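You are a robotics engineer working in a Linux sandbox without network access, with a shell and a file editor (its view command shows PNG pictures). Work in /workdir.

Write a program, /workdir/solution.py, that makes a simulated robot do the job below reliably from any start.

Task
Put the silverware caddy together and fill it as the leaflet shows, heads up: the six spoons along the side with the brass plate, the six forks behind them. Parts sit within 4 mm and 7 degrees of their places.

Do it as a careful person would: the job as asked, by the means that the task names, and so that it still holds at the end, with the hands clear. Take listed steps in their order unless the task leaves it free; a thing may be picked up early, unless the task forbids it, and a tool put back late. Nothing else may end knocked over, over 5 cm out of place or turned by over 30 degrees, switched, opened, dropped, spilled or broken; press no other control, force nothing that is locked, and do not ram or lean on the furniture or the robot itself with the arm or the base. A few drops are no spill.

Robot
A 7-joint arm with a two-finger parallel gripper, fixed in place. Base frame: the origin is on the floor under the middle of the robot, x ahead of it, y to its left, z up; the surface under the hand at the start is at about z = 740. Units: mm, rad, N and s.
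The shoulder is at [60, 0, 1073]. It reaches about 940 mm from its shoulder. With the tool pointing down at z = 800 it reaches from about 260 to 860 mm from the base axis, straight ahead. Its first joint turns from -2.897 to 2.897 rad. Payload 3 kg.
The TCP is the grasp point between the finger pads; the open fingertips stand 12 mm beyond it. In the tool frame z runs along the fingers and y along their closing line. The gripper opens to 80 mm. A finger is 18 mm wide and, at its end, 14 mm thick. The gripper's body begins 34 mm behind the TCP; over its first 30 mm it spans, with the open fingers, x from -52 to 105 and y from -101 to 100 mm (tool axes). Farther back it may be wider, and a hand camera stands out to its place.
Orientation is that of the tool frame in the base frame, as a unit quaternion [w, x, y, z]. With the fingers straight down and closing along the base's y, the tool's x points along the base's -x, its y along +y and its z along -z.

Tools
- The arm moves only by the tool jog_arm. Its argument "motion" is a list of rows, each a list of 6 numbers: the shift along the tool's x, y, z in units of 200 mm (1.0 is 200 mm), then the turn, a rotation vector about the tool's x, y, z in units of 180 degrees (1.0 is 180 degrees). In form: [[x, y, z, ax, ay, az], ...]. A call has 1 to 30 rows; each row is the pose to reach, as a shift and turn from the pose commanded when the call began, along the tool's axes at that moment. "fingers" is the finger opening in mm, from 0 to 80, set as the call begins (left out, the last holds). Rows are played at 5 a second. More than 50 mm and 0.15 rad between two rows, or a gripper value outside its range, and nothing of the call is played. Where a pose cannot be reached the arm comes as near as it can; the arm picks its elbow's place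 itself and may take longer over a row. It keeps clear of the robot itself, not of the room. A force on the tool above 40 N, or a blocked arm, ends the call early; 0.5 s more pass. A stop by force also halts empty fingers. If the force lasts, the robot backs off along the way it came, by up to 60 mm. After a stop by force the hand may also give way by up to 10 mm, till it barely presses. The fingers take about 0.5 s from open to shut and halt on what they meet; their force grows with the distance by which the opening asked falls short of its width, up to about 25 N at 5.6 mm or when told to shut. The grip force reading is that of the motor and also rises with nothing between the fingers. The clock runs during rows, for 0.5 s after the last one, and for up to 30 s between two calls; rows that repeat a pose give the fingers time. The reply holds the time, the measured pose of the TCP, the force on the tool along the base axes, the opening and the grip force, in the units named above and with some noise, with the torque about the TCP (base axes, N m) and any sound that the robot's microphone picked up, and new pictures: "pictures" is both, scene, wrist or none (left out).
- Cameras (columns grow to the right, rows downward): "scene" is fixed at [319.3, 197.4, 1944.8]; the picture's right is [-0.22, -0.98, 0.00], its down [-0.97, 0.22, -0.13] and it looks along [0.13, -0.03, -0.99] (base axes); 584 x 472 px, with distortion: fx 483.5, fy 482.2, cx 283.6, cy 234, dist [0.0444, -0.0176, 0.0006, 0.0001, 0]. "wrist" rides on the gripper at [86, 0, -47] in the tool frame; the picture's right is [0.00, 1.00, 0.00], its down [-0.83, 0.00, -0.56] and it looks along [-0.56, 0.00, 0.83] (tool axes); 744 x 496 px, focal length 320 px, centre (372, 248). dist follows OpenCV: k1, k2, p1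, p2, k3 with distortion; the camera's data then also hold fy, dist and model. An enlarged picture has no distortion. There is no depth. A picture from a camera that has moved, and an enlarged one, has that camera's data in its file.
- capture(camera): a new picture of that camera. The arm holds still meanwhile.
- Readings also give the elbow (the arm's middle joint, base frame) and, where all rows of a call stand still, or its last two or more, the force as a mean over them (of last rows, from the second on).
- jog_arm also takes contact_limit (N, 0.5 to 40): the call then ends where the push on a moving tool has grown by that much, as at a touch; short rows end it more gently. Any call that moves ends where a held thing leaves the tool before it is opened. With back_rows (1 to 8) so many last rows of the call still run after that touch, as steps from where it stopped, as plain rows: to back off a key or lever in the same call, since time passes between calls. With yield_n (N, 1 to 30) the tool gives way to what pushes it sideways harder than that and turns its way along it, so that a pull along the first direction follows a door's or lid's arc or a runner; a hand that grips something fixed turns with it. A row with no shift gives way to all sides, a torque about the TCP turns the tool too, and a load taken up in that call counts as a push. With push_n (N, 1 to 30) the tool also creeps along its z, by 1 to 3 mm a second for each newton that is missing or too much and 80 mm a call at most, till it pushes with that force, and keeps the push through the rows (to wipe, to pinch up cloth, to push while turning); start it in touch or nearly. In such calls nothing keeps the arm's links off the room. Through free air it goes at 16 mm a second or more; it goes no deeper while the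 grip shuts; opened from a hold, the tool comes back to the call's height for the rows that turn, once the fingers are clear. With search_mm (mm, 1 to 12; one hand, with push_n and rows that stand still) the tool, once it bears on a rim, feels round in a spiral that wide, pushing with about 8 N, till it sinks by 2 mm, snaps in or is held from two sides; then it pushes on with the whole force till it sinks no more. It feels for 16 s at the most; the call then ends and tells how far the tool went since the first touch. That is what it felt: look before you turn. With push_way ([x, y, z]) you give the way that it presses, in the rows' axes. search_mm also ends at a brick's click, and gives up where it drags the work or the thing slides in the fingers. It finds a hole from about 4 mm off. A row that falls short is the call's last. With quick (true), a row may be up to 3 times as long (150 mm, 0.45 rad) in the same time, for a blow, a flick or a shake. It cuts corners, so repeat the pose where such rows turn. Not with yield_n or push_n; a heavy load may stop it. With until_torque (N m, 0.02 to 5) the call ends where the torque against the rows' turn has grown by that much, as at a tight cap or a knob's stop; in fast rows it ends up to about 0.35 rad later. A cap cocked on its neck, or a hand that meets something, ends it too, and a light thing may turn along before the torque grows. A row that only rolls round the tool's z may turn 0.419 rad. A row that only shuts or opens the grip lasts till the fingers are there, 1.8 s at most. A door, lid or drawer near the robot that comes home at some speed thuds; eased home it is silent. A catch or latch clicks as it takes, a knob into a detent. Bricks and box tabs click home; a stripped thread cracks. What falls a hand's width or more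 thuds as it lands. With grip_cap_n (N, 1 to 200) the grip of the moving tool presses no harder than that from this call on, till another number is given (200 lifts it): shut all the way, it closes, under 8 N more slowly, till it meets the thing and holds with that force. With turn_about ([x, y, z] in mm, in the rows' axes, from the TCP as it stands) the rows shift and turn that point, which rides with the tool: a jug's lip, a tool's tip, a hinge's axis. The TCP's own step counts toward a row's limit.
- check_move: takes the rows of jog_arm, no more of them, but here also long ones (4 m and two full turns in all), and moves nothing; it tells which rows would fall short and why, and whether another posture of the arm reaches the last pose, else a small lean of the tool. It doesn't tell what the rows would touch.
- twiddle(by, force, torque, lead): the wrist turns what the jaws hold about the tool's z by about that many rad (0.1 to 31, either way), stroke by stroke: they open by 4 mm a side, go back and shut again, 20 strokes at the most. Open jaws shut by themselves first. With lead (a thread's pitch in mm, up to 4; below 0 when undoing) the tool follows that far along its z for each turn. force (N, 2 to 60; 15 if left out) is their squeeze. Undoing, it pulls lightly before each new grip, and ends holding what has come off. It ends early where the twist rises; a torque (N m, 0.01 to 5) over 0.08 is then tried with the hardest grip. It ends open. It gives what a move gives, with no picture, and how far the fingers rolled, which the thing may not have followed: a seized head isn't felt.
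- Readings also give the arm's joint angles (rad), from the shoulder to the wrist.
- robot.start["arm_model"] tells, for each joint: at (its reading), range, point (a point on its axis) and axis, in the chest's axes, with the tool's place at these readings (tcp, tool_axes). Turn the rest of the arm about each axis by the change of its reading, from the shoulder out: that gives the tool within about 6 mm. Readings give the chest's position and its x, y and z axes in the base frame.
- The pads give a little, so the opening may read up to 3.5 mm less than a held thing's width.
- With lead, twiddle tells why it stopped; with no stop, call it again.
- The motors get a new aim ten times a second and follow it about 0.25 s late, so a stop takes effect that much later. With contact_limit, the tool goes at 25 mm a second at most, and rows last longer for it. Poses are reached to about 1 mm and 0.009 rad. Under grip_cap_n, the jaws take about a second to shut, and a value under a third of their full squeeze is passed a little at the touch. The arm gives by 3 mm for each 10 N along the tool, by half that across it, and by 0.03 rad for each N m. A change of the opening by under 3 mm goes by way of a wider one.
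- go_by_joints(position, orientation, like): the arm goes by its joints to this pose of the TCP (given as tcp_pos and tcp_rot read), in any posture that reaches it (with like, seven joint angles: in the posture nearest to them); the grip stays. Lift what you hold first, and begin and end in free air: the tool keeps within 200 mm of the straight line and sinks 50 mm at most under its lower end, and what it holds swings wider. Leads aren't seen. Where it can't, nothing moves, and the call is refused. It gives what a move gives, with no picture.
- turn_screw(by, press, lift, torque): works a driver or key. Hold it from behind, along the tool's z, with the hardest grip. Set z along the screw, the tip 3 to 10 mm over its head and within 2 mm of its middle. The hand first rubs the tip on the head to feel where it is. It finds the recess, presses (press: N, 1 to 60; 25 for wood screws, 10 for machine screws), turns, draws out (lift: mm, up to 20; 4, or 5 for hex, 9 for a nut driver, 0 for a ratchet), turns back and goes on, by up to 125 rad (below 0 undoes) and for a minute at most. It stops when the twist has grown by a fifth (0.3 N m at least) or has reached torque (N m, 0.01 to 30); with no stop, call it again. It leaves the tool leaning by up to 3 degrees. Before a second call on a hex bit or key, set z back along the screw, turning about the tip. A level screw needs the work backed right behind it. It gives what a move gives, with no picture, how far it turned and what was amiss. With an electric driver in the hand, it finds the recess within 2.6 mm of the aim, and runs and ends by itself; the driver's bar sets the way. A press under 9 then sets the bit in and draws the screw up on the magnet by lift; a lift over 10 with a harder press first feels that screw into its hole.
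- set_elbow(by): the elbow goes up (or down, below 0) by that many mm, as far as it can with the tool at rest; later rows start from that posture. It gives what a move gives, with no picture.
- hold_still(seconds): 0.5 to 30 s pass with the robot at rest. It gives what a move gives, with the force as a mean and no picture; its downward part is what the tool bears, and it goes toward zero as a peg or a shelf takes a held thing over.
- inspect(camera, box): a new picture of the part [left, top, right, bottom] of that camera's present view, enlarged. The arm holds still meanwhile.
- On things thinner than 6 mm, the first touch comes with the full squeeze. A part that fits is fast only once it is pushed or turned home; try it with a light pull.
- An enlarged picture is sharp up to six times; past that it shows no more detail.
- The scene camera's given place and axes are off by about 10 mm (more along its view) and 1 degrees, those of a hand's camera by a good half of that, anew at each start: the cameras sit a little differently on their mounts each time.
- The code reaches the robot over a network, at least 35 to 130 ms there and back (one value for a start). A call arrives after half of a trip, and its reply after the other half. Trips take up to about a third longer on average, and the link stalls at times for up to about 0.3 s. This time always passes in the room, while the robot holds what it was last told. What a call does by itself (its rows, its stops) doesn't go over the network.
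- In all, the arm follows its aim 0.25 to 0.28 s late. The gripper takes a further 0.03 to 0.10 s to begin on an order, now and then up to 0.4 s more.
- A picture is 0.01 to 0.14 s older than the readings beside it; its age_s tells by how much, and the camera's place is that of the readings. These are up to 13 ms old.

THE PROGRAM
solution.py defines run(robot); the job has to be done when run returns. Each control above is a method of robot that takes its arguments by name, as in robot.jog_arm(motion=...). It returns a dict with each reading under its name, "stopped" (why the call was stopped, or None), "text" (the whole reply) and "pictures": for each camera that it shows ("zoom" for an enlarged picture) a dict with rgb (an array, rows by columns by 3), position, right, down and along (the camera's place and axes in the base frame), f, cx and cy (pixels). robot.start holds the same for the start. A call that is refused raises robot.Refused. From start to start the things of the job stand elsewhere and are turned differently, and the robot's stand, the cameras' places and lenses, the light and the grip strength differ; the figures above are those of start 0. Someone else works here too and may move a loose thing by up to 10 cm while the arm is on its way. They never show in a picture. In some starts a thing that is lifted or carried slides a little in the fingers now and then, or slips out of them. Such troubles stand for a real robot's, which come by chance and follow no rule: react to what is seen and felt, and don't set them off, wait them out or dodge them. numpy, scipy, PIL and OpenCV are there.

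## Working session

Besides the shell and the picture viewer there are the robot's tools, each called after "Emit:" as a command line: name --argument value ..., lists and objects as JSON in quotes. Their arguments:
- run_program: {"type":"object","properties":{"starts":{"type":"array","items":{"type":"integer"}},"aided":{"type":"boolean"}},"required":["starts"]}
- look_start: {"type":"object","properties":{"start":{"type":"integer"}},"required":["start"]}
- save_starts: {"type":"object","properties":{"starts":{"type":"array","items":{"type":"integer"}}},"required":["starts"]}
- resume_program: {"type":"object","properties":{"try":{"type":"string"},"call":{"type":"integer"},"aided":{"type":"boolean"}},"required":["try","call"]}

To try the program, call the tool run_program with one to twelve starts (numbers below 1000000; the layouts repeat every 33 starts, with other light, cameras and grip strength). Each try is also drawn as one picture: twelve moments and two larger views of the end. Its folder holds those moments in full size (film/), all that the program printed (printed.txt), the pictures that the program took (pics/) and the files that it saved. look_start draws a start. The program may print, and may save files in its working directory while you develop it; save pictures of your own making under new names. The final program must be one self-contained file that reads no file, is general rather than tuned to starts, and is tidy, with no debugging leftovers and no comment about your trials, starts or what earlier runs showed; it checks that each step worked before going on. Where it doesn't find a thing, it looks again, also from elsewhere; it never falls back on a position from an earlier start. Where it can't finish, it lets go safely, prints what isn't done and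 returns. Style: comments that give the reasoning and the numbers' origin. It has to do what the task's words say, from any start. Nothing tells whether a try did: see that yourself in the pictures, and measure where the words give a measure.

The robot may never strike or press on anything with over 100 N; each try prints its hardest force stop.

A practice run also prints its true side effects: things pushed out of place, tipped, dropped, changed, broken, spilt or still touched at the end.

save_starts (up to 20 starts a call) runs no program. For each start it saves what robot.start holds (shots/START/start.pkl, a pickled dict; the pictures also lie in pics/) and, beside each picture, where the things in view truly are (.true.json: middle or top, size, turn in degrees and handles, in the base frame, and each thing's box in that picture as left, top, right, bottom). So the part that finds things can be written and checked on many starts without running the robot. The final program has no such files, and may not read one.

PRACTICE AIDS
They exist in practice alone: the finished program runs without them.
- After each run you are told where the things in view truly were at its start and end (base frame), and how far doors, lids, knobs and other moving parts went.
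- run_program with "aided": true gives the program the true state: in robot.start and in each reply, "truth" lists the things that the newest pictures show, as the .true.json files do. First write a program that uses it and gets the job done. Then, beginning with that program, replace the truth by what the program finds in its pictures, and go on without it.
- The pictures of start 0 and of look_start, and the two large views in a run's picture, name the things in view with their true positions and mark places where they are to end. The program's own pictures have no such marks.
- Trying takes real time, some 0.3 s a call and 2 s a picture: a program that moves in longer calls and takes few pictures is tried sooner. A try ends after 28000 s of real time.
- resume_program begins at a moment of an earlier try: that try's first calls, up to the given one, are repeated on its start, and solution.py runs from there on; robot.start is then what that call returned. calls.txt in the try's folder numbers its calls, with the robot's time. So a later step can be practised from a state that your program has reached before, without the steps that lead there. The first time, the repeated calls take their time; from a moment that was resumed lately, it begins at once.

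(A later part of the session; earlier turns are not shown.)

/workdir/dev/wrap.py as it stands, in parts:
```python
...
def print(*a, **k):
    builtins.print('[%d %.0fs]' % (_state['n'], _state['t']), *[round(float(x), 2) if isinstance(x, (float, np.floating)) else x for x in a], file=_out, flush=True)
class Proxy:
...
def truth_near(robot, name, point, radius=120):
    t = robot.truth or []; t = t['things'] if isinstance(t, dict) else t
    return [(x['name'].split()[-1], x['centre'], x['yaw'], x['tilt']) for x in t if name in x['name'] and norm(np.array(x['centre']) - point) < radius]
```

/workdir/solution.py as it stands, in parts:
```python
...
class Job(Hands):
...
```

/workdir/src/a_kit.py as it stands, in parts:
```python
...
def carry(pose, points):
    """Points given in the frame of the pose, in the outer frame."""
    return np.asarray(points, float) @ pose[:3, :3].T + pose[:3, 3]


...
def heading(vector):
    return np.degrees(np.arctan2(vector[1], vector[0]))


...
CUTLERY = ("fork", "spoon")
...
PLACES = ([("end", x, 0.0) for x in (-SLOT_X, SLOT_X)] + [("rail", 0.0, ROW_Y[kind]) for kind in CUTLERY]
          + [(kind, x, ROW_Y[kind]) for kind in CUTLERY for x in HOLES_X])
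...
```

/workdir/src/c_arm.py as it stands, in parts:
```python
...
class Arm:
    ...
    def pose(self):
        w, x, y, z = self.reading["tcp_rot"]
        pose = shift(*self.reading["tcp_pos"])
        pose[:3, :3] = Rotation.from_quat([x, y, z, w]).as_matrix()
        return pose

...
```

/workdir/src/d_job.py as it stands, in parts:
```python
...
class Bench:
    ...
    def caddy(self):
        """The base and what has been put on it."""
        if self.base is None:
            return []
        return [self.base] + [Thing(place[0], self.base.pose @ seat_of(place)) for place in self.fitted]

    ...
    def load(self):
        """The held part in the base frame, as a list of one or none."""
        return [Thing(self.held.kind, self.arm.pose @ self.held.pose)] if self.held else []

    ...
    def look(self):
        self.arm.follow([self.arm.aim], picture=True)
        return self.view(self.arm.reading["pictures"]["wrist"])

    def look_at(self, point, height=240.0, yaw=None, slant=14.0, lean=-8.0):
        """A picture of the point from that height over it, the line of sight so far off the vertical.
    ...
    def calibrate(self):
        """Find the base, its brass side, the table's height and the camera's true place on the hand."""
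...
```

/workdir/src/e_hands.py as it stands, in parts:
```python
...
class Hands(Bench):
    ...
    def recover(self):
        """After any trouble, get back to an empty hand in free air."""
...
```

```bash
cd /workdir && cat dev/build.sh dev/wrap.py dev/lay.py dev/sim.py dev/off.py dev/show.py dev/e3.py; ls runs | tail -30; ls shots
```

```text
#!/bin/bash
# dev/build.sh [experiment.py]  : dev build;  dev/build.sh final : the clean program
cd /workdir
if [ "$1" = final ]; then cat src/*.py | grep -v '#DBG' > solution.py
else cat src/*.py dev/wrap.py ${1:-dev/main.py} > solution.py; fi
python3 -m py_compile solution.py && wc -l solution.py; rm -rf __pycache__


# ======== dev wrapper ========
import pickle, builtins, os, traceback, time as _time
np.set_printoptions(precision=2, suppress=True, linewidth=200)
_out = open('out.txt', 'w'); _state = {'n': 0, 't': 0}
def print(*a, **k):
    builtins.print('[%d %.0fs]' % (_state['n'], _state['t']), *[round(float(x), 2) if isinstance(x, (float, np.floating)) else x for x in a], file=_out, flush=True)
class Proxy:
    def __init__(s, robot): s._r = robot; s.start = robot.start; s.Refused = robot.Refused; s.log = open('calls.log', 'w'); s.truth = None
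    def __getattr__(s, name):
        f = getattr(s._r, name)
        def call(**kw):
            r = f(**kw); _state['n'] += 1; _state['t'] = r.get('time', _state['t'])
            if 'truth' in r: s.truth = r['truth']
            builtins.print(_state['n'], name, len(kw.get('motion', [])), {k: v for k, v in kw.items() if k != 'motion'}, '->', r.get('time'), r.get('tcp_pos'), r.get('tcp_rot'), 'F', r.get('mean force', r.get('contact_force')), 'T', r.get('torque'), 'w', r.get('width'), r.get('grip_force'), (r.get('stopped') or '')[:70], {k: v for k, v in r.items() if k not in _KNOWN} or '', file=s.log, flush=True)
            return r
        return call
_KNOWN={'stopped','text','time','tcp_pos','tcp_rot','contact_force','mean force','torque','width','grip_force','joint angles','elbow',"joints allow a turn about the tool's z of",'chest position','chest axes','pictures','truth'}
_view = Bench.view
def _logged_view(self, picture):
    v = _view(self, picture)
    if picture is not self.arm.robot.start['pictures']['wrist']:
        os.makedirs('views', exist_ok=True)
        pickle.dump(dict(picture={k: picture[k] for k in ('f', 'cx', 'cy')}, png=cv2.imencode('.png', np.asarray(picture['rgb'])[..., ::-1])[1], tool=v.tool, opening=self.arm.opening, mount=self.mount, table=self.table,
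                         things=[(t.kind, t.pose) for t in self.things()], load=[(t.kind, t.pose) for t in self.load()], truth=self.arm.robot.truth), open('views/%04d.pkl' % _state['n'], 'wb'))
    return v
Bench.view = _logged_view
def _pack(x):
    if isinstance(x, Thing): return ('THING', dict(x.__dict__))
    if isinstance(x, list): return [_pack(y) for y in x]
    return x
def _unpack(x):
    if isinstance(x, tuple) and x and isinstance(x[0], str) and x[0] == 'THING':
        t = Thing.__new__(Thing); t.__dict__.update(x[1]); return t
    if isinstance(x, list): return [_unpack(y) for y in x]
    return x
def checkpoint(job):
    os.makedirs('state', exist_ok=True)
    d = {k: _pack(v) for k, v in job.__dict__.items() if k != 'arm'}
    pickle.dump((d, job.arm.aim, job.arm.shoulder, _state['n'], job.arm.robot.start['pictures']['wrist']), open('state/%04d.pkl' % _state['n'], 'wb')); print('checkpoint')
def restore(cls, robot, path):
    d, aim, shoulder, n, pic = pickle.load(open(path, 'rb'))
    robot.start = dict(robot.start); robot.start.setdefault('arm_model', {'point': [0, [60, 0, 0]]}); robot.start['pictures'] = {'wrist': pic}
    job = cls(robot); job.__dict__.update({k: _unpack(v) for k, v in d.items()}); job.arm.aim = aim; job.arm.shoulder = shoulder; _state['n'] = n
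    return job
def truth_near(robot, name, point, radius=120):
    t = robot.truth or []; t = t['things'] if isinstance(t, dict) else t
    return [(x['name'].split()[-1], x['centre'], x['yaw'], x['tilt']) for x in t if name in x['name'] and norm(np.array(x['centre']) - point) < radius]
exec(open('/workdir/dev/off.py').read())
import json
class Fake:
    def __init__(s,st): s.start=st
def layout(S):
    st=pickle.load(open(f'/workdir/shots/{S}/start.pkl','rb')); T={}
    for f in glob.glob(f'/workdir/shots/{S}/**/*.true.json',recursive=True):
        t=json.load(open(f)); t=t['things'] if isinstance(t,dict) else t
        for x in t: T[(x['name'],tuple(x['centre']))]=x
    j=Job(Fake(st))
    for x in T.values():
        k=x['name'].split()[-1]; c=np.array(x['centre'],float)
        if k=='base': j.base=Thing(k,shift(*c+[0,0,13])@turn(z=x['yaw']))
        elif k=='end': j.loose.append(Thing(k,shift(*c-[0,0,52])@turn(z=x['yaw'])))
        elif k=='rail': j.loose.append(Thing(k,shift(*c-[0,0,6])@turn(z=x['yaw'])))
        elif k in CUTLERY: j.loose.append(Thing(k,lying_pose(np.append(c[:2],747.5)-direction(x['yaw']+90)*(95 if k=='fork' else 92.5),x['yaw']+90)))
    j.footprints=np.vstack([carry(t.pose,t.shape.corners)[:,:2] for t in j.things()])
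    return j
if __name__=='__main__' and len(sys.argv)==1:
    ims=[]
    for S in range(12):
        j=layout(S); a=j.arm; b=a.bearing(j.base.middle); K=inverse(shift(*a.shoulder)@turn(z=b))
        im=np.full((270,500,3),255,np.uint8); P=lambda p:tuple((np.array([250,400])-carry(K,p)[[1,0]]*0.38).astype(int).tolist())
        for r in (747,790,853): cv2.circle(im,(250,400),int(r*.38),(200,200,200))
        for t in j.things():
            for s in t.shape.solids: cv2.fillConvexPoly(im,cv2.convexHull(np.array([P(p) for p in carry(t.pose,s.corners)])),{'fork':(0,150,150),'spoon':(200,0,200),'base':(60,60,60),'end':(0,150,0),'rail':(200,150,50)}[t.kind])
        cv2.putText(im,str(S),(4,14),0,.5,(255,0,0)); ims.append(im)
        print(S,[sum(t.kind==k for t in j.loose) for k in ('end','rail','fork','spoon')],'base r %.0f yaw %.0f'%(a.radius(j.base.middle),wrap(heading(j.base.pose[:3,1])-b)),'handle r',sorted(int(a.radius(carry(t.pose,[0,0,20]))) for t in j.loose if t.kind in CUTLERY)[-3:],'shoulder z %.0f'%a.shoulder[2])
    sheet(ims,3)
__name__='x'
exec(open('/workdir/dev/lay.py').read())
_p=print
for S in map(int,sys.argv[1:]):
    j=layout(S); out=[]; t0=time.time()
    print=lambda *a:None
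    for place in PLACES:
        k=place[0]; point=carry(j.base.pose,seat_of(place)[:3,3]); th=[t for t in j.loose if t.kind==k]
        if not th: break
        try:
            if k in ('end','rail'):
                t=min(th,key=lambda t:norm(t.middle-point))
                g,s=j.choose(t,place,[tool_pose([0,0,90],y) for y in (0,180)],40) if k=='end' else j.choose(t,place,[low_grip(x,y) for x in range(-99,100,11) for y in (0,180)],42,lambda g:abs(g[0,3])/50)
                out.append('%s%d/%.0f'%(k[0],g[0,3],j.room([t.pose@g,j.base.pose@s@g],42,t)))
                if k=='end': j.holders.append(Thing('holder',t.pose))
            else:
                way=j.way_to_raise(place); t=min(th,key=lambda t:(0 if j.can_raise(t,way) else 1+(j.handle_grip(t)[1]<2),norm(t.middle-point)))
                o='%s%s'%(k[0],way if way!=(1,78) else '')
                if not j.can_raise(t,way):
                    g,room=j.handle_grip(t); sp=j.free_spot(t,g,way); o+='>%.0f,%.0f'%(norm(Thing(k,sp).middle-t.middle),angle_between(sp[:3,2],t.pose[:3,2]))+('' if abs(g[2,3]-80)<1 and room>2 else '(z%.0f r%.1f)'%(g[2,3],room))
                goal=j.base.pose@seat_of(place)@pinch_grip(k,*way)
                o+=':%d'%next((r for r in range(1,50,2) if j.room([raised(goal,r)],HEAD_WIDTH[k]+8)>3),-1); out.append(o)
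        except Trouble as e: out.append('FAIL '+str(e))
        j.loose.remove(t); j.fitted.append(place)
    _p(S,'%.0fs'%(time.time()-t0),' '.join(out))
# offline helpers: loads the source parts into one namespace
import glob,pickle,sys,time
import numpy as np
for f in sorted(glob.glob('/workdir/src/*.py')): exec(compile(open(f).read(),f,'exec'))
np.set_printoptions(precision=2,suppress=True,linewidth=170)
def tpose(r):
    w,x,y,z=r['tcp_rot']; T=shift(*r['tcp_pos']); T[:3,:3]=Rotation.from_quat([x,y,z,w]).as_matrix(); return T
def loadlog(run): return pickle.load(open(f'/workdir/runs/{run}/log.pkl','rb'))
def wviews(L,mount=None): return [View(r['pictures']['wrist'],tpose(r),r['width'],NOMINAL_MOUNT if mount is None else mount,740) for r in L if 'tcp_pos' in r and 'wrist' in r.get('pictures',{})]
def alltruth(L):
    d={}
    for r in L:
        t=r.get('truth',[]); t=t['things'] if isinstance(t,dict) else t
        for x in t: d[(x['name'],tuple(x['centre']))]=x
    return list(d.values())
def draw(view,things,scale=1,label=None):
    im=cv2.resize(np.clip(view.rgb,0,255).astype(np.uint8),None,fx=scale,fy=scale,interpolation=cv2.INTER_CUBIC)
    for t in things:
        P=[contour(view,s,t.pose)[0] for s in t.shape.solids]+[carry(t.pose,t.shape.rims[:,0])]
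        col={'fork':(0,255,255),'spoon':(255,0,255)}.get(t.kind,(255,255,0))
        for p in view.project(np.vstack(P)):
            if abs(p).max()<3000: cv2.circle(im,tuple(int(round(v*16)) for v in (p+.5)*scale-.5),8,col,-1,cv2.LINE_AA,4)
    if label: cv2.putText(im,label,(4,14),0,.5,(0,255,0),1)
    return im
def sheet(ims,cols,name='/workdir/dev/m.png',scale=1):
    h=max(i.shape[0] for i in ims); w=max(i.shape[1] for i in ims)
    W=np.zeros((h*((len(ims)+cols-1)//cols),w*cols,3),np.uint8)
    for k,i in enumerate(ims): W[(k//cols)*h:(k//cols)*h+i.shape[0],(k%cols)*w:(k%cols)*w+i.shape[1]]=i
    cv2.imwrite(name,cv2.resize(W,None,fx=scale,fy=scale,interpolation=cv2.INTER_AREA)[...,::-1])
def loadview(run,n):
    d=pickle.load(open(f'/workdir/runs/{run}/views/{int(n):04d}.pkl','rb'))
    v=View(dict(d['picture'],rgb=cv2.imdecode(d['png'],1)[...,::-1]),d['tool'],d['opening'],d['mount'],d['table'])
    v.things=[Thing(*t) for t in d['things']]; v.load=[Thing(*t) for t in d['load']]; v.truth=d['truth']; v.n=int(n); return v
def viewlist(run): return sorted(int(f[-8:-4]) for f in glob.glob(f'/workdir/runs/{run}/views/*.pkl'))
# show.py run cols scale n1 n2 ... (prefix n with ~ for no overlay)
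exec(open('/workdir/dev/off.py').read())
run=sys.argv[1]; ims=[]
for a in sys.argv[4:]:
    if ':' in a: run,a=a.split(':')
    v=loadview(run,a.lstrip('~')); ims.append(draw(v,[] if a[0]=='~' else v.things+v.load,label=run+' '+a))
sheet(ims,int(sys.argv[2]),scale=float(sys.argv[3]))
def run(robot):
    robot=Proxy(robot); b=Job(robot)
    try:
        b.calibrate(); checkpoint(b)
        for p in PLACES[:2]: b.fit_end(p); checkpoint(b)
        e=b.caddy()[1]; yaw=heading(b.base.pose[:3,0])
        b.look_at(e.middle,150.,yaw,55,25); b.zoom(e.points,5)
        b.look_at(e.middle,130.,yaw+90,45,15); b.zoom(e.points,5)
        for p in PLACES[2:4]: b.fit_rail(p); checkpoint(b)
        for p in PLACES[4:7]+PLACES[10:13]:
            b.stand_piece(p); b.look()
            t=b.caddy()[-1]; b.look_at(carry(t.pose,[0,0,160]),130.,yaw+90,12,-10)
            print('truth',truth_near(robot,p[0],t.middle,30),t.middle); checkpoint(b)
    except Exception: print(traceback.format_exc())
002_start1
003_start0
004_start0
005_start0
006_start0
007_start0
007_start11
007_start41
007_start6
007_start7
007_start9
008_start0
009_start0
009_start11
009_start2
010_start0
010_start11
010_start6
011_start0
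012_start0
012_start33
013_start1
013_start4
0
1
10
11
2
3
4
5
6
7
8
9
```

View /workdir/start0/pics/000_scene.png

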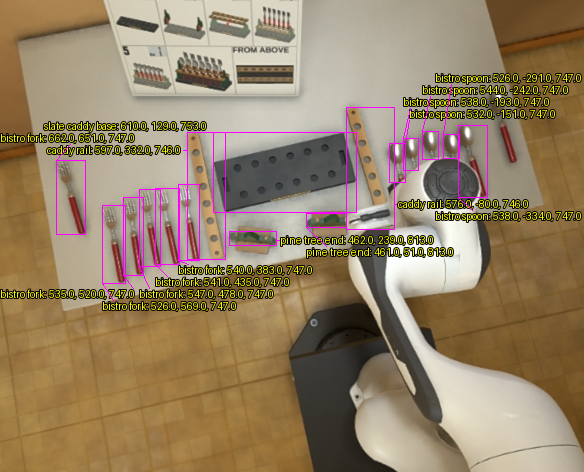

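```bash
cd /workdir && cat > dev/e5.py <<'EOF'
def run(robot):
    robot=Proxy(robot); b=Job(robot)
    try:
        b.calibrate(); yaw=heading(b.base.pose[:3,0])
        for p in PLACES:
            for k in range(3):
                try:
                    {'end':b.fit_end,'rail':b.fit_rail}.get(p[0],b.stand_piece)(p)
                    break
                except Trouble as e:
                    print('TROUBLE',p,e); b.recover()
            else: break
            if p[0] in CUTLERY:
                b.look()
                t=b.caddy()[-1]; b.look_at(carry(t.pose,[0,0,160]),130.,None,12,-10)
                print('truth',truth_near(robot,p[0],t.middle,30),t.middle,yaw)
    except Exception: print(traceback.format_exc())
EOF
dev/build.sh dev/e5.py
```

```text
1512 solution.py
```

Emit:
run_program --starts '[1,2,11]' --aided true

```text
start 1: the program ran to its end; ended at 358 s after 131 calls; force stops 0; side effects: caddy fork1 on the floor; picture: runs/014_start1/film.png
truly, at the start (base frame, mm): slate caddy base middle [483.0, 418.0, 753.0], turned -45.0 degrees; pine tree end middle [307.0, 408.0, 813.0], turned -50.0 degrees; pine tree end middle [395.0, 299.0, 813.0], turned -28.0 degrees; caddy rail middle [295.0, 544.0, 746.0], turned 45.0 degrees; caddy rail middle [593.0, 251.0, 746.0], turned 45.0 degrees; bistro fork middle [227.0, 557.0, 747.0], turned -47.0 degrees; bistro fork middle [182.0, 582.0, 747.0], turned -45.0 degrees; bistro fork middle [155.0, 619.0, 747.0], turned -45.0 degrees; bistro fork middle [116.0, 640.0, 747.0], turned -46.0 degrees; bistro fork middle [85.0, 680.0, 747.0], turned -43.0 degrees; bistro fork middle [41.0, 758.0, 747.0], turned -41.0 degrees; bistro spoon middle [614.0, 201.0, 747.0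], turned -45.0 degrees; bistro spoon middle [623.0, 138.0, 747.0], turned -43.0 degrees; bistro spoon middle [662.0, 108.0, 747.0], turned -45.0 degrees; bistro spoon middle [688.0, 64.0, 747.0], turned -46.0 degrees; bistro spoon middle [723.0, 39.0, 747.0], turned -43.0 degrees
truly, at the end (base frame, mm): slate caddy base middle [483.0, 418.0, 753.0], turned -45.0 degrees; pine tree end middle [380.0, 523.0, 818.0], turned -135.0 degrees; pine tree end middle [587.0, 314.0, 818.0], turned 45.0 degrees; caddy rail middle [460.0, 395.0, 824.0], turned 135.0 degrees; caddy rail middle [508.0, 442.0, 824.0], turned 135.0 degrees; bistro fork middle [337.0, 381.0, 7.0], turned 72.0 degrees; bistro fork middle [279.0, 584.0, 750.0], turned 145.0 degrees; bistro fork middle [155.0, 619.0, 747.0], turned -45.0 degrees; bistro fork middle [116.0, 640.0, 747.0], turned -46.0 degrees; bistro fork middle [85.0, 680.0, 747.0], turned -43.0 degrees; bistro fork middle [41.0, 758.0, 747.0], turned -41.0 degrees; bistro spoon middle [614.0, 201.0, 747.0], turned -45.0 degrees; bistro spoon middle [623.0, 138.0, 747.0], turned -43.0 degrees; bistro spoon middle [662.0, 108.0, 747.0], turned -45.0 degrees; bistro spoon middle [688.0, 64.0, 747.0], turned -46.0 degrees; bistro spoon middle [723.0, 39.0, 747.0], turned -43.0 degrees

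start 2: the program ran to its end; ended at 339 s after 121 calls; force stops 0; side effects: caddy fork2 is still touched; picture: runs/014_start2/film.png
truly, at the start (base frame, mm): slate caddy base middle [560.0, 534.0, 753.0], turned -46.0 degrees; pine tree end middle [429.0, 474.0, 813.0], turned -78.0 degrees; pine tree end middle [482.0, 344.0, 813.0], turned -73.0 degrees; caddy rail middle [353.0, 616.0, 746.0], turned 45.0 degrees; caddy rail middle [673.0, 344.0, 746.0], turned 48.0 degrees; bistro fork middle [295.0, 628.0, 747.0], turned -49.0 degrees; bistro fork middle [280.0, 681.0, 747.0], turned -44.0 degrees; bistro fork middle [225.0, 689.0, 747.0], turned -45.0 degrees; bistro fork middle [193.0, 719.0, 747.0], turned -47.0 degrees; bistro fork middle [156.0, 751.0, 747.0], turned -43.0 degrees; bistro fork middle [99.0, 808.0, 747.0], turned -40.0 degrees; bistro spoon middle [656.0, 234.0, 747.0], turned -46.0 degrees; bistro spoon middle [694.0, 209.0, 747.0], turned -43.0 degrees; bistro spoon middle [733.0, 179.0, 747.0], turned -45.0 degrees; bistro spoon middle [759.0, 135.0, 747.0], turned -46.0 degrees; bistro spoon middle [793.0, 110.0, 747.0], turned -43.0 degrees
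truly, at the end (base frame, mm): slate caddy base middle [560.0, 534.0, 753.0], turned -46.0 degrees; pine tree end middle [458.0, 640.0, 818.0], turned -136.0 degrees; pine tree end middle [662.0, 428.0, 818.0], turned -136.0 degrees; caddy rail middle [536.0, 511.0, 824.0], turned 134.0 degrees; caddy rail middle [584.0, 559.0, 824.0], turned 134.0 degrees; bistro fork middle [506.0, 636.0, 860.0], turned -46.0 degrees; bistro fork middle [490.0, 619.0, 951.0], turned -47.0 degrees; bistro fork middle [225.0, 689.0, 747.0], turned -45.0 degrees; bistro fork middle [193.0, 719.0, 747.0], turned -47.0 degrees; bistro fork middle [156.0, 751.0, 747.0], turned -43.0 degrees; bistro fork middle [99.0, 808.0, 747.0], turned -40.0 degrees; bistro spoon middle [656.0, 234.0, 747.0], turned -46.0 degrees; bistro spoon middle [694.0, 209.0, 747.0], turned -43.0 degrees; bistro spoon middle [733.0, 179.0, 747.0], turned -45.0 degrees; bistro spoon middle [759.0, 135.0, 747.0], turned -46.0 degrees; bistro spoon middle [793.0, 110.0, 747.0], turned -43.0 degrees

start 11: the program ran to its end; ended at 181 s after 71 calls; force stops 0; side effects: none; picture: runs/014_start11/film.png
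truly, at the start (base frame, mm): slate caddy base middle [450.0, 409.0, 753.0], turned 150.0 degrees; pine tree end middle [252.0, 344.0, 813.0], turned -59.0 degrees; pine tree end middle [399.0, 244.0, 813.0], turned -38.0 degrees; caddy rail middle [310.0, 567.0, 746.0], turned 45.0 degrees; caddy rail middle [570.0, 224.0, 746.0], turned 43.0 degrees; bistro fork middle [186.0, 520.0, 747.0], turned -47.0 degrees; bistro fork middle [145.0, 549.0, 747.0], turned -43.0 degrees; bistro fork middle [119.0, 583.0, 747.0], turned -45.0 degrees; bistro fork middle [87.0, 611.0, 747.0], turned -44.0 degrees; bistro fork middle [37.0, 631.0, 747.0], turned -43.0 degrees; bistro fork middle [56.0, 752.0, 747.0], turned -42.0 degrees; bistro spoon middle [553.0, 129.0, 747.0], turned -46.0 degrees; bistro spoon middle [587.0, 103.0, 747.0], turned -43.0 degrees; bistro spoon middle [627.0, 72.0, 747.0], turned -45.0 degrees; bistro spoon middle [653.0, 29.0, 747.0], turned -46.0 degrees; bistro spoon middle [687.0, 3.0, 747.0], turned -43.0 degrees
truly, at the end (base frame, mm): slate caddy base middle [450.0, 409.0, 753.0], turned 150.0 degrees; pine tree end middle [248.0, 343.0, 813.0], turned -59.0 degrees; pine tree end middle [578.0, 336.0, 818.0], turned -120.0 degrees; caddy rail middle [310.0, 567.0, 746.0], turned 45.0 degrees; caddy rail middle [570.0, 224.0, 746.0], turned 43.0 degrees; bistro fork middle [186.0, 520.0, 747.0], turned -47.0 degrees; bistro fork middle [145.0, 549.0, 747.0], turned -43.0 degrees; bistro fork middle [119.0, 583.0, 747.0], turned -45.0 degrees; bistro fork middle [87.0, 611.0, 747.0], turned -44.0 degrees; bistro fork middle [37.0, 631.0, 747.0], turned -43.0 degrees; bistro fork middle [56.0, 752.0, 747.0], turned -42.0 degrees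; bistro spoon middle [553.0, 129.0, 747.0], turned -46.0 degrees; bistro spoon middle [587.0, 103.0, 747.0], turned -43.0 degrees; bistro spoon middle [627.0, 72.0, 747.0], turned -45.0 degrees; bistro spoon middle [653.0, 29.0, 747.0], turned -46.0 degrees; bistro spoon middle [687.0, 3.0, 747.0], turned -43.0 degrees
```

```bash
cd /workdir; for s in 1 2 11; do echo == $s; cut -c1-220 runs/014_start$s/out.txt; done
```

```text
== 1
[6 23s] calib 0.86 0.78 [483.37 417.67 766.  ] 135.03
[6 23s] brass [np.float64(0.9695569276809692), np.float64(0.14231276512145996)]
[9 31s] table 0.2
[12 39s] choose 4.83 [ 0.  0. 90.] 71.06 -13.51
[17 53s] grasp end 11.6 [-0.07 -0.63  0.3 ]
[19 58s] held 0.52 66 [ 1.24 -0.46  3.03] [-0.05  7.89  0.19] [13.64 -0.37  2.19]
[19 58s] TROUBLE ('end', -147.0, 0.0) the end is not in the hand as it was taken
[25 74s] choose 4.83 [ 0.  0. 90.] 71.4 -13.51
[29 88s] grasp end 11.6 [-0.18 -0.71  0.2 ]
[31 93s] held 0.51 65 [ 0.21 -0.51  2.33] [-0.01  8.62  0.08] [13.73 -0.49  1.33]
[31 93s] TROUBLE ('end', -147.0, 0.0) the end is not in the hand as it was taken
[37 109s] choose 4.83 [ 0.  0. 90.] 71.8 -13.51
[41 122s] grasp end 11.5 [0.37 0.1  0.8 ]
[43 127s] held 0.87 63 [-3.03 -0.29 -1.38] [-0.03  2.56  0.11] [ 1.03 -0.24 -1.49]
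[43 127s] track 0.74 0.89 375 [ 0.2  -0.76  0.  ] -0.48
[45 132s] stop end [0.15 1.07 1.92] [0.07, -0.05, 0.0]
[48 138s] confirm ('end', -147.0, 0.0) 0.75 106 [-0.02  0.23  0.  ]
[49 141s] choose 4.81 [ 0.  0. 90.] -69.44 14.26
[53 153s] grasp end 11.7 [-0.27  0.71  0.1 ]
[55 158s] held 0.92 65 [ 0.87 -0.4  -0.01] [-0.15 -0.7   0.01] [-0.23 -0.17 -0.02]
[55 158s] track 0.99 0.96 387 [0.07 0.16 0.  ] 0.1
[61 167s] stop end [-0.08  0.52 -0.3 ] [-0.03, 0.04, 0.0]
[64 172s] confirm ('end', 147.0, 0.0) 0.84 105 [ 0.17  0.32 -0.  ]
[65 174s] choose 3.75 [-55.    0.   13.5] 21.91 95.37
[69 185s] grasp rail 29.0 [ 0.97 -0.94 -0.9 ]
[71 192s] held 0.9 132 [ 0.05 -0.18 -0.13] [ 0.17 -0.35  0.16] [-0.02 -0.37 -0.46]
[71 192s] track 0.99 1.0 117 [-0.63  0.16  0.  ] 0.08
[74 198s] stop rail [ 0.27 -0.34 -0.  ] [-0.01, 0.02, -0.06]
[77 205s] confirm ('rail', 0.0, 34.0) 0.83 380 [ 0.94 -0.36  0.  ]
[78 208s] choose 3.66 [-55.    0.   13.5] -23.44 96.02
[83 221s] grasp rail 29.1 [ 0.43 -0.15  0.  ]
[85 228s] held 0.84 139 [-0.4  -0.2  -0.15] [ 0.09 -0.44  0.27] [-0.5  -0.48 -0.57]
[85 228s] track 0.61 0.96 50 [0.07 1.15 0.  ] 0.03
[89 235s] stop rail [-0.05  0.1  -0.1 ] [0.01, -0.01, 0.02]
[92 242s] confirm ('rail', 0.0, -34.0) 0.91 402 [0.34 0.25 0.  ]
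[93 247s] way (1, 78) [227.36 558.1  747.7 ]
[97 257s] grasp fork 23.4 [-0.92  0.07 -0.6 ]
[99 264s] TROUBLE ('fork', -110.0, 34.0) the move was stopped in row 4: the held thing left the tool
[106 283s] way (1, 78) [182.17 582.41 747.7 ]
[110 293s] grasp fork 23.4 [-0.96  0.33  0.  ]
[111 297s] TROUBLE ('fork', -110.0, 34.0) the move was stopped in row 17: the held thing left the tool
[125 343s] way (1, 78) [270.56 571.21 747.7 ]
[129 355s] grasp fork 3.6 [-0.1  -0.01 -0.2 ]
[129 355s] TROUBLE ('fork', -110.0, 34.0) the fingers shut to 4 mm, not on a fork
== 2
[8 31s] calib 0.92 0.85 [559.97 534.3  766.  ] 134.05
[8 31s] brass [np.float64(0.8802335262298584), np.float64(0.1618356704711914)]
[11 39s] table 0.4
[14 48s] choose 4.87 [ 0.  0. 90.] 50.35 -14.1
[20 63s] grasp end 11.3 [-0.49  0.18  0.2 ]
[22 68s] held 0.94 63 [ 1.04 -0.03 -0.42] [-0.29 -1.16  0.06] [-0.79  0.43 -0.44]
[22 68s] track 0.98 0.99 415 [ 0.03 -0.21  0.  ] -0.14
[28 74s] stop end [-0.41  0.09 13.8 ] [-0.03, 0.05, -0.02]
[29 92s] search [ 0.99 -2.91 -0.9 ]
[32 98s] confirm ('end', -147.0, 0.0) 0.79 105 [-0.61  0.23  0.  ]
[33 101s] choose 4.88 [ 0.  0. 90.] 67.69 8.6
[37 113s] grasp end 11.3 [-0.32 -0.1  -0.1 ]
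[39 118s] held 0.94 63 [1.63 0.08 0.42] [-0.34 -1.62  0.  ] [-0.91  0.61  0.38]
[39 118s] track 0.96 0.97 420 [-0.3  -0.05  0.  ] 0.06
[41 121s] stop end [ 0.55 -0.22 14.  ] [0.0, 0.03, 0.03]
[42 139s] search [ 0.25 -1.52 -1.  ]
[45 145s] confirm ('end', 147.0, 0.0) 0.65 101 [-0.28 -0.02  0.  ]
[46 147s] choose 3.98 [-44.    0.   13.5] 20.15 90.56
[53 160s] grasp rail 28.9 [ 0.3   0.05 -0.  ]
[55 167s] held 0.93 174 [-1.53  0.13  0.67] [ 0.02 -0.42 -0.  ] [-1.63  0.13  0.35]
[55 167s] track 0.75 1.0 149 [-0.86  0.    0.  ] -0.12
[61 175s] stop rail [0.01 0.27 0.3 ] [0.02, 0.03, 0.02]
[64 182s] confirm ('rail', 0.0, 34.0) 0.89 382 [-0.09  0.61  0.  ]
[65 185s] choose 4.56 [-11.    0.   13.5] -20.36 87.9
[69 196s] grasp rail 28.9 [ 0.23  0.09 -0.1 ]
[71 203s] held 0.9 178 [-0.75  0.11  0.49] [ 0.03 -0.37  0.06] [-0.84  0.1   0.42]
[71 203s] track 1.0 1.0 60 [-0.31  0.33  0.  ] -0.06
[74 209s] stop rail [0.38 0.39 0.  ] [0.01, 0.01, 0.07]
[77 216s] confirm ('rail', 0.0, -34.0) 0.92 402 [1.05 0.39 0.  ]
[78 221s] way (1, 78) [295.28 628.69 747.9 ]
[78 221s] lay out [295.28 628.69 747.9 ] to [284.48 584.04 747.9 ] 11.67 grip [ 0. -6. 80.] 11.77
[83 232s] grasp fork 14.1 [ 0.36  0.08 -0.6 ]
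[93 256s] grasp fork 23.3 [-0.41  0.56  0.4 ]
[95 266s] held 0.82 78 [ 1.81  0.04 -2.38] [-0.01 -2.95 -0.  ] [-6.81  0.06 -0.85]
[95 266s] track 0.87 0.91 81 [ 0.27 -0.06  0.  ] -0.04
[98 273s] TROUBLE ('fork', -110.0, 34.0) the part slipped out of the fingers
[105 296s] way (1, 78) [280.29 681.39 747.9 ]
[105 296s] lay out [280.29 681.39 747.9 ] to [266.98 614.28 747.9 ] 15.62 grip [ 0. -6. 80.] 12.17
[109 305s] grasp fork 14.2 [ 0.73 -0.16 -0.6 ]
[119 329s] grasp fork 23.3 [-0.45 -0.89  0.1 ]
[121 339s] held 0.7 77 [-1.25  0.26 -4.08] [ 0.03 13.59  0.06] [ 36.89   0.24 -16.75]
[121 339s] track 0.84 0.9 70 [-0.04 -0.45  0.  ] -0.07
[121 339s] Traceback (most recent call last):
  File "solution.py", line 1503, in run
    {'end':b.fit_end,'rail':b.fit_rail}.get(p[0],b.stand_piece)(p)
    ~~~~~~~~~~~~~~~~~~~~~~~~~~~~~~~~~~~~~~~~~~~~~~~~~~~~~~~~~~~^^^
  File "solution.py", line 1439, in stand_piece
    short = next(rise for rise in range(1, 50, 2) if self.room([raised(goal, rise)], arm.opening + 8) > 3)
StopIteration

== 11
[7 25s] calib 0.89 0.78 [450.02 408.47 766.  ] 150.3
[7 25s] brass [np.float64(0.20333707332611084), np.float64(0.21970856189727783)]
[8 34s] brass [np.float64(1.2065587043762207), np.float64(0.33674120903015137)]
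[11 43s] table 0.5
[14 51s] choose 4.81 [ 0.  0. 90.] 105.97 27.34
[21 66s] grasp end 11.8 [-0.12  0.24 -0.7 ]
[23 71s] held 0.91 64 [ 1.77  0.39 -1.36] [-0.18 -0.79 -0.02] [ 0.54  0.67 -1.37]
[23 71s] track 0.93 0.99 388 [-0.62 -0.14  0.  ] 0.1
[29 79s] stop end [ 0.65 -0.22 -0.4 ] [-0.04, 0.1, -0.03]
[32 84s] confirm ('end', -147.0, 0.0) 0.97 119 [ 0.39 -0.36  0.  ]
[33 88s] choose 4.88 [ 0.  0. 90.] 59.85 -1.11
[37 100s] grasp end 11.6 [ 1.   -1.36 -0.21]
[39 105s] held 0.49 68 [-3.    1.02 -6.29] [-0.3  12.41  0.38] [16.27  1.55 -8.6 ]
[39 105s] TROUBLE ('end', 147.0, 0.0) the end is not in the hand as it was taken
[45 119s] choose 4.88 [ 0.  0. 90.] 59.52 -1.11
[49 131s] grasp end 11.7 [-0.5  -0.67  1.2 ]
[51 136s] held 0.51 65 [-1.46  0.75 -4.11] [-0.29 10.1   0.47] [14.53  1.28 -5.44]
[51 136s] TROUBLE ('end', 147.0, 0.0) the end is not in the hand as it was taken
[57 151s] choose 4.88 [ 0.  0. 90.] 59.74 -1.11
[64 165s] grasp end 11.8 [ 0.1  -0.22  0.6 ]
[66 170s] held 0.52 66 [-1.08  0.68 -4.39] [-0.39 10.45  0.47] [15.35  1.37 -5.91]
[66 170s] TROUBLE ('end', 147.0, 0.0) the end is not in the hand as it was taken
```

```bash
cd /workdir && sed -n 93,112p runs/014_start1/calls.log | cut -c1-250; echo; sed -n 90,99p runs/014_start2/calls.log | cut -c1-250;  sed -n 118,122p runs/014_start2/calls.log | cut -c1-250; python3 dev/show.py 014_start2 2 1 95 121 ~95 ~121
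```

```text
93 jog_arm 13 {'fingers': 80.0, 'grip_cap_n': 200.0, 'pictures': 'wrist'} -> 246.9 [220.3, 557.8, 923.3] [-0.02, -0.595, 0.803, -0.017] F [0.05, 0.56, -0.29] T [-0.01, -0.01, 0.02] w 80.0 0.0  
94 jog_arm 12 {'fingers': 29.5, 'grip_cap_n': 200.0} -> 250.9 [277.6, 605.8, 792.8] [0.001, -0.37, 0.929, 0.0] F [0.33, 0.36, -0.52] T [-0.01, 0.0, 0.03] w 29.3 0.1  
95 jog_arm 3 {} -> 252.1 [277.5, 605.8, 773.6] [0.002, -0.37, 0.929, 0.001] F [0.0, 0.4, 0.1] T [0.0, -0.01, -0.01] w 29.3 0.0  
96 jog_arm 7 {'contact_limit': 3.0} -> 254.2 [276.8, 604.9, 753.1] [0.001, -0.37, 0.929, 0.0] F [-0.5, -0.2, 0.5] T [0.01, -0.01, -0.01] w 29.3 0.1  
97 jog_arm 10 {'fingers': 0.0, 'grip_cap_n': 3.0} -> 257.2 [276.9, 604.8, 753.1] [-0.001, -0.37, 0.929, -0.001] F [-0.04, -0.19, -0.02] T [0.03, -0.05, 0.04] w 23.4 4.1  
98 jog_arm 23 {} -> 262.5 [155.7, 491.4, 921.8] [0.097, -0.368, 0.924, 0.038] F [0.4, 0.1, -0.5] T [-0.03, -0.02, 0.02] w 23.7 5.0  
99 jog_arm 17 {'pictures': 'wrist'} -> 264.4 [156.3, 490.2, 1023.3] [0.099, -0.37, 0.923, 0.043] F [0.3, 0.7, 1.1] T [-0.05, -0.04, 0.0] w 13.7 0.1 stopped in row 4: the held thing left the tool; the commanded pose is  {'stopped in row 4': 'the held 
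100 jog_arm 4 {} -> 265.8 [156.9, 489.9, 1046.6] [0.098, -0.37, 0.923, 0.042] F [0.2, -0.4, -0.4] T [-0.01, 0.01, -0.02] w 0.0 13.0  {'heard': 'thud, thud'}
101 jog_arm 7 {} -> 267.9 [155.9, 491.4, 938.2] [0.098, -0.367, 0.924, 0.035] F [0.04, 0.22, -0.32] T [0.02, -0.03, 0.02] w 0.0 12.9  
102 jog_arm 10 {'contact_limit': 3.0} -> 270.5 [157.5, 489.9, 909.8] [0.096, -0.366, 0.925, 0.038] F [-0.3, 0.3, -0.3] T [0.0, -0.01, -0.02] w 0.0 12.8  
103 jog_arm 21 {} -> 275.4 [278.1, 604.8, 754.3] [-0.001, -0.369, 0.929, 0.0] F [-0.7, -0.2, 0.4] T [-0.03, 0.01, 0.01] w 0.0 13.0  
104 jog_arm 3 {'fingers': 8.0, 'grip_cap_n': 200.0} -> 276.9 [279.1, 604.0, 754.3] [-0.001, -0.369, 0.929, 0.0] F [0.03, -0.15, -0.09] T [-0.01, 0.0, 0.01] w 8.1 0.0  
105 jog_arm 3 {} -> 278.2 [277.8, 604.9, 785.7] [-0.001, -0.369, 0.929, 0.0] F [0.2, -0.4, -0.2] T [-0.01, 0.01, -0.02] w 8.1 0.0  
106 jog_arm 12 {'fingers': 80.0, 'grip_cap_n': 200.0, 'pictures': 'wrist'} -> 282.8 [175.9, 580.2, 923.1] [-0.02, -0.629, 0.777, -0.017] F [-0.39, 0.27, -0.22] T [-0.03, 0.0, 0.01] w 79.9 0.1  
107 jog_arm 12 {'fingers': 29.5, 'grip_cap_n': 200.0} -> 286.8 [232.4, 632.6, 792.8] [0.001, -0.383, 0.924, 0.0] F [0.14, 0.37, -0.48] T [-0.03, -0.02, -0.01] w 29.8 0.0  
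108 jog_arm 3 {} -> 288.1 [230.4, 631.6, 772.4] [0.001, -0.383, 0.924, 0.0] F [1.1, -0.3, -0.4] T [0.0, -0.02, -0.04] w 29.8 0.1  
109 jog_arm 7 {'contact_limit': 3.0} -> 290.1 [230.4, 630.5, 753.8] [0.001, -0.383, 0.924, 0.0] F [0.1, 0.8, 0.1] T [0.01, 0.02, 0.0] w 29.8 0.1  
110 jog_arm 10 {'fingers': 0.0, 'grip_cap_n': 3.0} -> 293.2 [230.4, 630.4, 753.7] [0.001, -0.383, 0.924, 0.0] F [-0.13, 0.21, -0.03] T [0.0, -0.01, -0.01] w 23.4 2.1  
111 jog_arm 23 {} -> 297.2 [172.9, 575.5, 890.5] [-0.154, -0.377, 0.911, -0.064] F [-1.4, 2.4, 0.2] T [-0.1, -0.04, 0.02] w 15.9 0.1 stopped in row 17: the held thing left the tool; the commanded pose is {'stopped in row 17': 'the held thing left the
112 jog_arm 4 {} -> 298.7 [174.3, 574.8, 915.2] [-0.153, -0.38, 0.91, -0.064] F [0.1, -0.4, 0.0] T [0.01, -0.03, 0.01] w 3.5 6.3  

90 jog_arm 15 {'fingers': 29.5, 'grip_cap_n': 200.0} -> 249.4 [351.5, 597.7, 792.8] [-0.002, -0.104, 0.995, 0.0] F [0.36, 0.18, -0.19] T [-0.01, 0.02, -0.01] w 29.9 0.0  
91 jog_arm 3 {} -> 250.6 [351.1, 597.6, 773.6] [-0.002, -0.104, 0.995, 0.0] F [0.0, 0.2, 0.0] T [-0.02, 0.0, -0.01] w 29.9 0.1  
92 jog_arm 7 {'contact_limit': 3.0} -> 252.6 [351.2, 597.2, 754.5] [0.0, -0.1, 0.995, 0.001] F [-0.7, -0.5, -0.3] T [-0.01, 0.0, -0.02] w 29.9 0.0  
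93 jog_arm 10 {'fingers': 0.0, 'grip_cap_n': 3.0} -> 256.0 [351.2, 597.1, 754.3] [0.0, -0.1, 0.995, 0.001] F [-0.02, -0.1, 0.1] T [-0.03, -0.02, -0.03] w 23.3 3.2  
94 jog_arm 23 {} -> 261.2 [187.8, 564.9, 920.1] [0.104, -0.102, 0.989, 0.012] F [0.0, 0.8, -1.8] T [0.01, -0.03, -0.03] w 23.7 3.1  
95 jog_arm 20 {'pictures': 'wrist'} -> 266.3 [506.7, 635.2, 1019.9] [0.097, -0.372, 0.922, 0.037] F [0.04, 0.22, -0.41] T [0.04, -0.01, 0.0] w 23.7 3.2  
96 jog_arm 3 {} -> 267.6 [508.0, 636.9, 1003.0] [0.073, -0.373, 0.925, 0.031] F [-0.2, 0.7, 0.3] T [0.04, 0.01, 0.01] w 23.7 2.8  
97 jog_arm 1 {} -> 268.4 [509.1, 637.1, 1002.9] [0.073, -0.373, 0.925, 0.031] F [-0.2, 0.2, -0.4] T [0.03, -0.03, 0.01] w 23.7 3.3  
98 jog_arm 27 {'contact_limit': 2.0} -> 273.0 [509.1, 637.5, 949.4] [0.073, -0.373, 0.925, 0.031] F [-0.2, -0.6, -0.1] T [0.02, 0.0, 0.01] w 12.9 0.1 stopped in row 20: the held thing left the tool; the commanded pose is {'stopped in row 20': 'the he
99 jog_arm 4 {} -> 274.4 [508.9, 637.2, 974.9] [0.074, -0.373, 0.925, 0.03] F [-0.3, 0.9, 0.9] T [-0.01, 0.01, -0.01] w 0.0 27.1  
118 jog_arm 7 {'contact_limit': 3.0} -> 325.9 [331.9, 634.2, 753.9] [-0.002, -0.137, 0.991, -0.001] F [-0.6, 0.5, -1.1] T [-0.01, 0.0, -0.01] w 29.7 0.1  
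119 jog_arm 10 {'fingers': 0.0, 'grip_cap_n': 3.0} -> 328.9 [332.0, 634.2, 754.0] [-0.002, -0.133, 0.991, -0.001] F [-0.06, 0.06, -0.04] T [0.02, 0.01, 0.01] w 23.3 4.5  
120 jog_arm 23 {} -> 334.1 [172.7, 588.0, 919.9] [0.101, -0.134, 0.986, 0.017] F [0.4, -0.2, -0.1] T [0.0, 0.0, 0.03] w 23.8 5.0  
121 jog_arm 20 {'pictures': 'wrist'} -> 339.3 [506.6, 635.5, 1020.4] [0.096, -0.373, 0.922, 0.039] F [0.43, 0.37, -0.61] T [0.01, -0.02, 0.0] w 23.8 5.3  
```

View /workdir/dev/m.png

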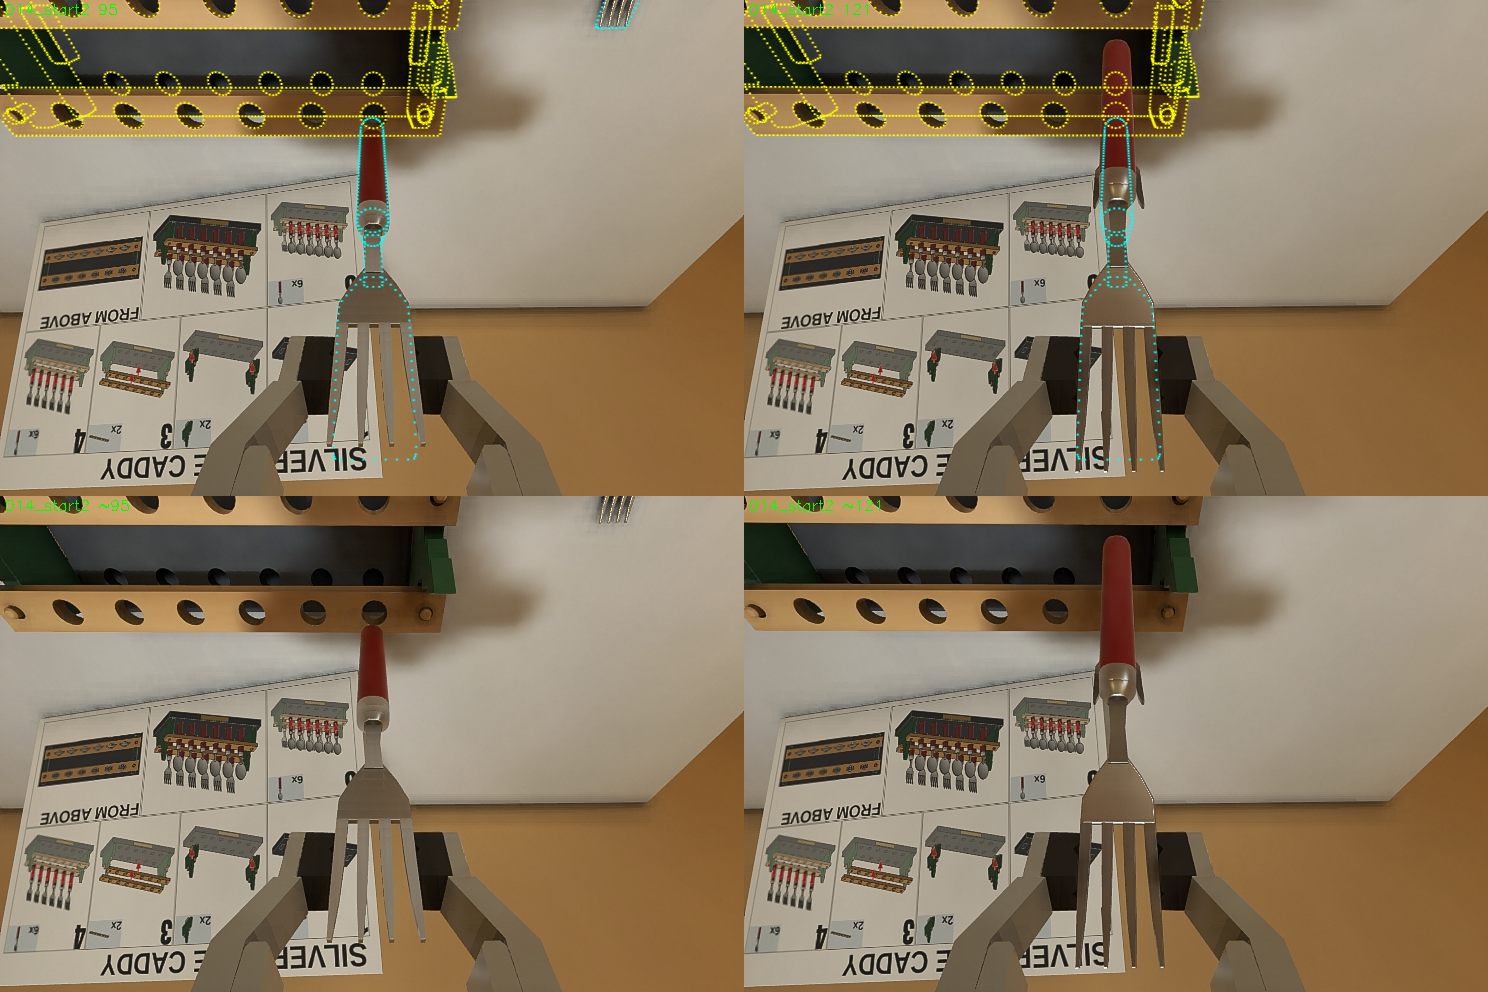

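```bash
cd /workdir && python3 - <<'EOF'
import pickle,numpy as np
st=pickle.load(open('shots/0/start.pkl','rb'))
m=st['arm_model']
for k,v in m.items(): print(k,np.round(np.array(v),2).tolist() if not isinstance(v,(str,dict)) else v)
EOF
cat dev/e4.py; cat runs/013_start1/out.txt | cut -c1-200 | tail -30; ls runs/014_start1/film
```

```text
at [-0.08, -0.6, -0.02, 2.71, -0.01, 1.04, -0.09]
range [[-2.86, 2.86], [-1.73, 1.73], [-2.86, 2.86], [0.1, 3.04], [-2.86, 2.86], [-0.58, 3.12], [-3.65, 2.08]]
point [[60.0, 0.0, 0.0], [60.0, 0.0, 0.0], [-118.8, 14.2, 260.2], [-51.2, 7.2, 307.0], [319.6, -27.1, 182.0], [319.6, -27.1, 182.0], [407.2, -35.0, 75.0]]
axis [[0.0, 0.0, 1.0], [0.08, 1.0, 0.0], [-0.57, 0.04, 0.82], [0.1, 1.0, 0.01], [0.86, -0.08, -0.51], [0.09, 1.0, 0.0], [-0.0, 0.0, -1.0]]
def run(robot):
    robot=Proxy(robot); b=Job(robot); arm=b.arm
    b.calibrate()
    for p in PLACES[:4]: b.fitted[p]=shift(z=-300)
    for kind,trials in (('fork',(166,158,151,172)),('spoon',(157.5,152,162))):
      try:
        th=b.search(kind); t=max(th,key=lambda t:norm(t.middle-b.base.middle)); 
        b.take_in(b.look_at(t.middle,350.)); t=max(b.search(kind),key=lambda t:norm(t.middle-b.base.middle)); t=b.find_again(t)
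        if not b.can_raise(t,(1,28),2,t): t=b.lay_out(t,(1,28))
        for L in trials:
          try:
            t=b.find_again(t); PINCH[kind]=L; path=b.raising(t,1,28,steps=16); print('==',kind,L,t.middle)
            b.grasp(t,inverse(t.pose)@path[0],HEAD_WIDTH[kind]+6,HEAD_WIDTH[kind],3.0)
            arm.follow(path+path[-1:]); b.held.pose=b.hanging(kind,1,28)
            for f in (6.,10.,16.,200.):
                print('force',f,arm.fingers(0,f),arm.reading['grip_force'])
                if f in (6.,200.): b.measure_held(b.look())
            b.zoom(carry(arm.pose,[[0,-30,-20],[0,30,40]]),5)
            arm.fingers(0,3.0); arm.follow(path[::-1]); b.release(HEAD_WIDTH[kind]+8,30); b.loose.append(t)
          except Trouble as e: print('trouble',e); b.held=None; arm.fingers(60); b.loose.append(t)
      except Exception: print(traceback.format_exc())
    b.grasp(t,inverse(t.pose)@path[0],HEAD_WIDTH[kind]+6,HEAD_WIDTH[kind],3.0)
    ~~~~~~~^^^^^^^^^^^^^^^^^^^^^^^^^^^^^^^^^^^^^^^^^^^^^^^^^^^^^^^^^^^^^^^^^^^
  File "solution.py", line 1138, in grasp
    raise Trouble(f"the fingers met something on their way round the {thing.kind}")
<run_path>.Trouble: the fingers met something on their way round the fork

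During handling of the above exception, another exception occurred:

Traceback (most recent call last):
  File "solution.py", line 1425, in run
    except Trouble as e: print('trouble',e); b.held=None; arm.fingers(60); b.loose.append(t)
                                                          ~~~~~~~~~~~^^^^
  File "solution.py", line 846, in fingers
    self.follow([self.aim] * (10 if force < 10 else 3), fingers=float(opening), grip_cap_n=force)
    ~~~~~~~~~~~^^^^^^^^^^^^^^^^^^^^^^^^^^^^^^^^^^^^^^^^^^^^^^^^^^^^^^^^^^^^^^^^^^^^^^^^^^^^^^^^^^
  File "solution.py", line 810, in follow
    raise Trouble(f"the move was {stopped.split(';')[0]}")
<run_path>.Trouble: the move was stopped in row 1: the force on the tool passed its limit at 40 N (the readings are from after the stop)

[46 118s] grasp spoon 14.0 [-0.16  0.69 -1.3 ]
[55 140s] == spoon 157.5 [478.97 202.64 747.7 ]
[62 151s] trouble the fingers met something on their way round the spoon
[64 157s] == spoon 152 [479.1  202.77 747.7 ]
[68 168s] grasp spoon 34.7 [ 0.18 -0.48  0.4 ]
[70 175s] force 6.0 34.6 3.8
[71 176s] held 0.86 77 [-4.58 -1.25  6.07] [ 0.92 -0.01 -0.11] [-4.6  -3.78  6.06]
[72 177s] force 10.0 34.1 9.2
[73 178s] trouble the move was stopped in row 3: the held thing left the tool
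[75 185s] == spoon 162 [448.01 191.87 747.7 ]
[78 192s] trouble the move was stopped in row 1: the force on the tool passed its limit at 42 N (the readings are from after the stop)
00_0s.png
01_23s.png
02_52s.png
03_70s.png
04_93s.png
05_115s.png
06_147s.png
07_174s.png
08_205s.png
09_242s.png
10_308s.png
11_358s.pngTraceback (most recent call last):
    return bound(*args, **kwds)
numpy._core._exceptions._UFuncOutputCastingError: Cannot cast ufunc 'multiply' output from dtype('float64') to dtype('bool') with casting rule 'same_kind'

During handling of the above exception, another exception occurred:

Traceback (most recent call last):
  File "<stdin>", line 4, in <module>
numpy._core._exceptions._UFuncOutputCastingError: Cannot cast ufunc 'multiply' output from dtype('float64') to dtype('bool') with casting rule 'same_kind'
```

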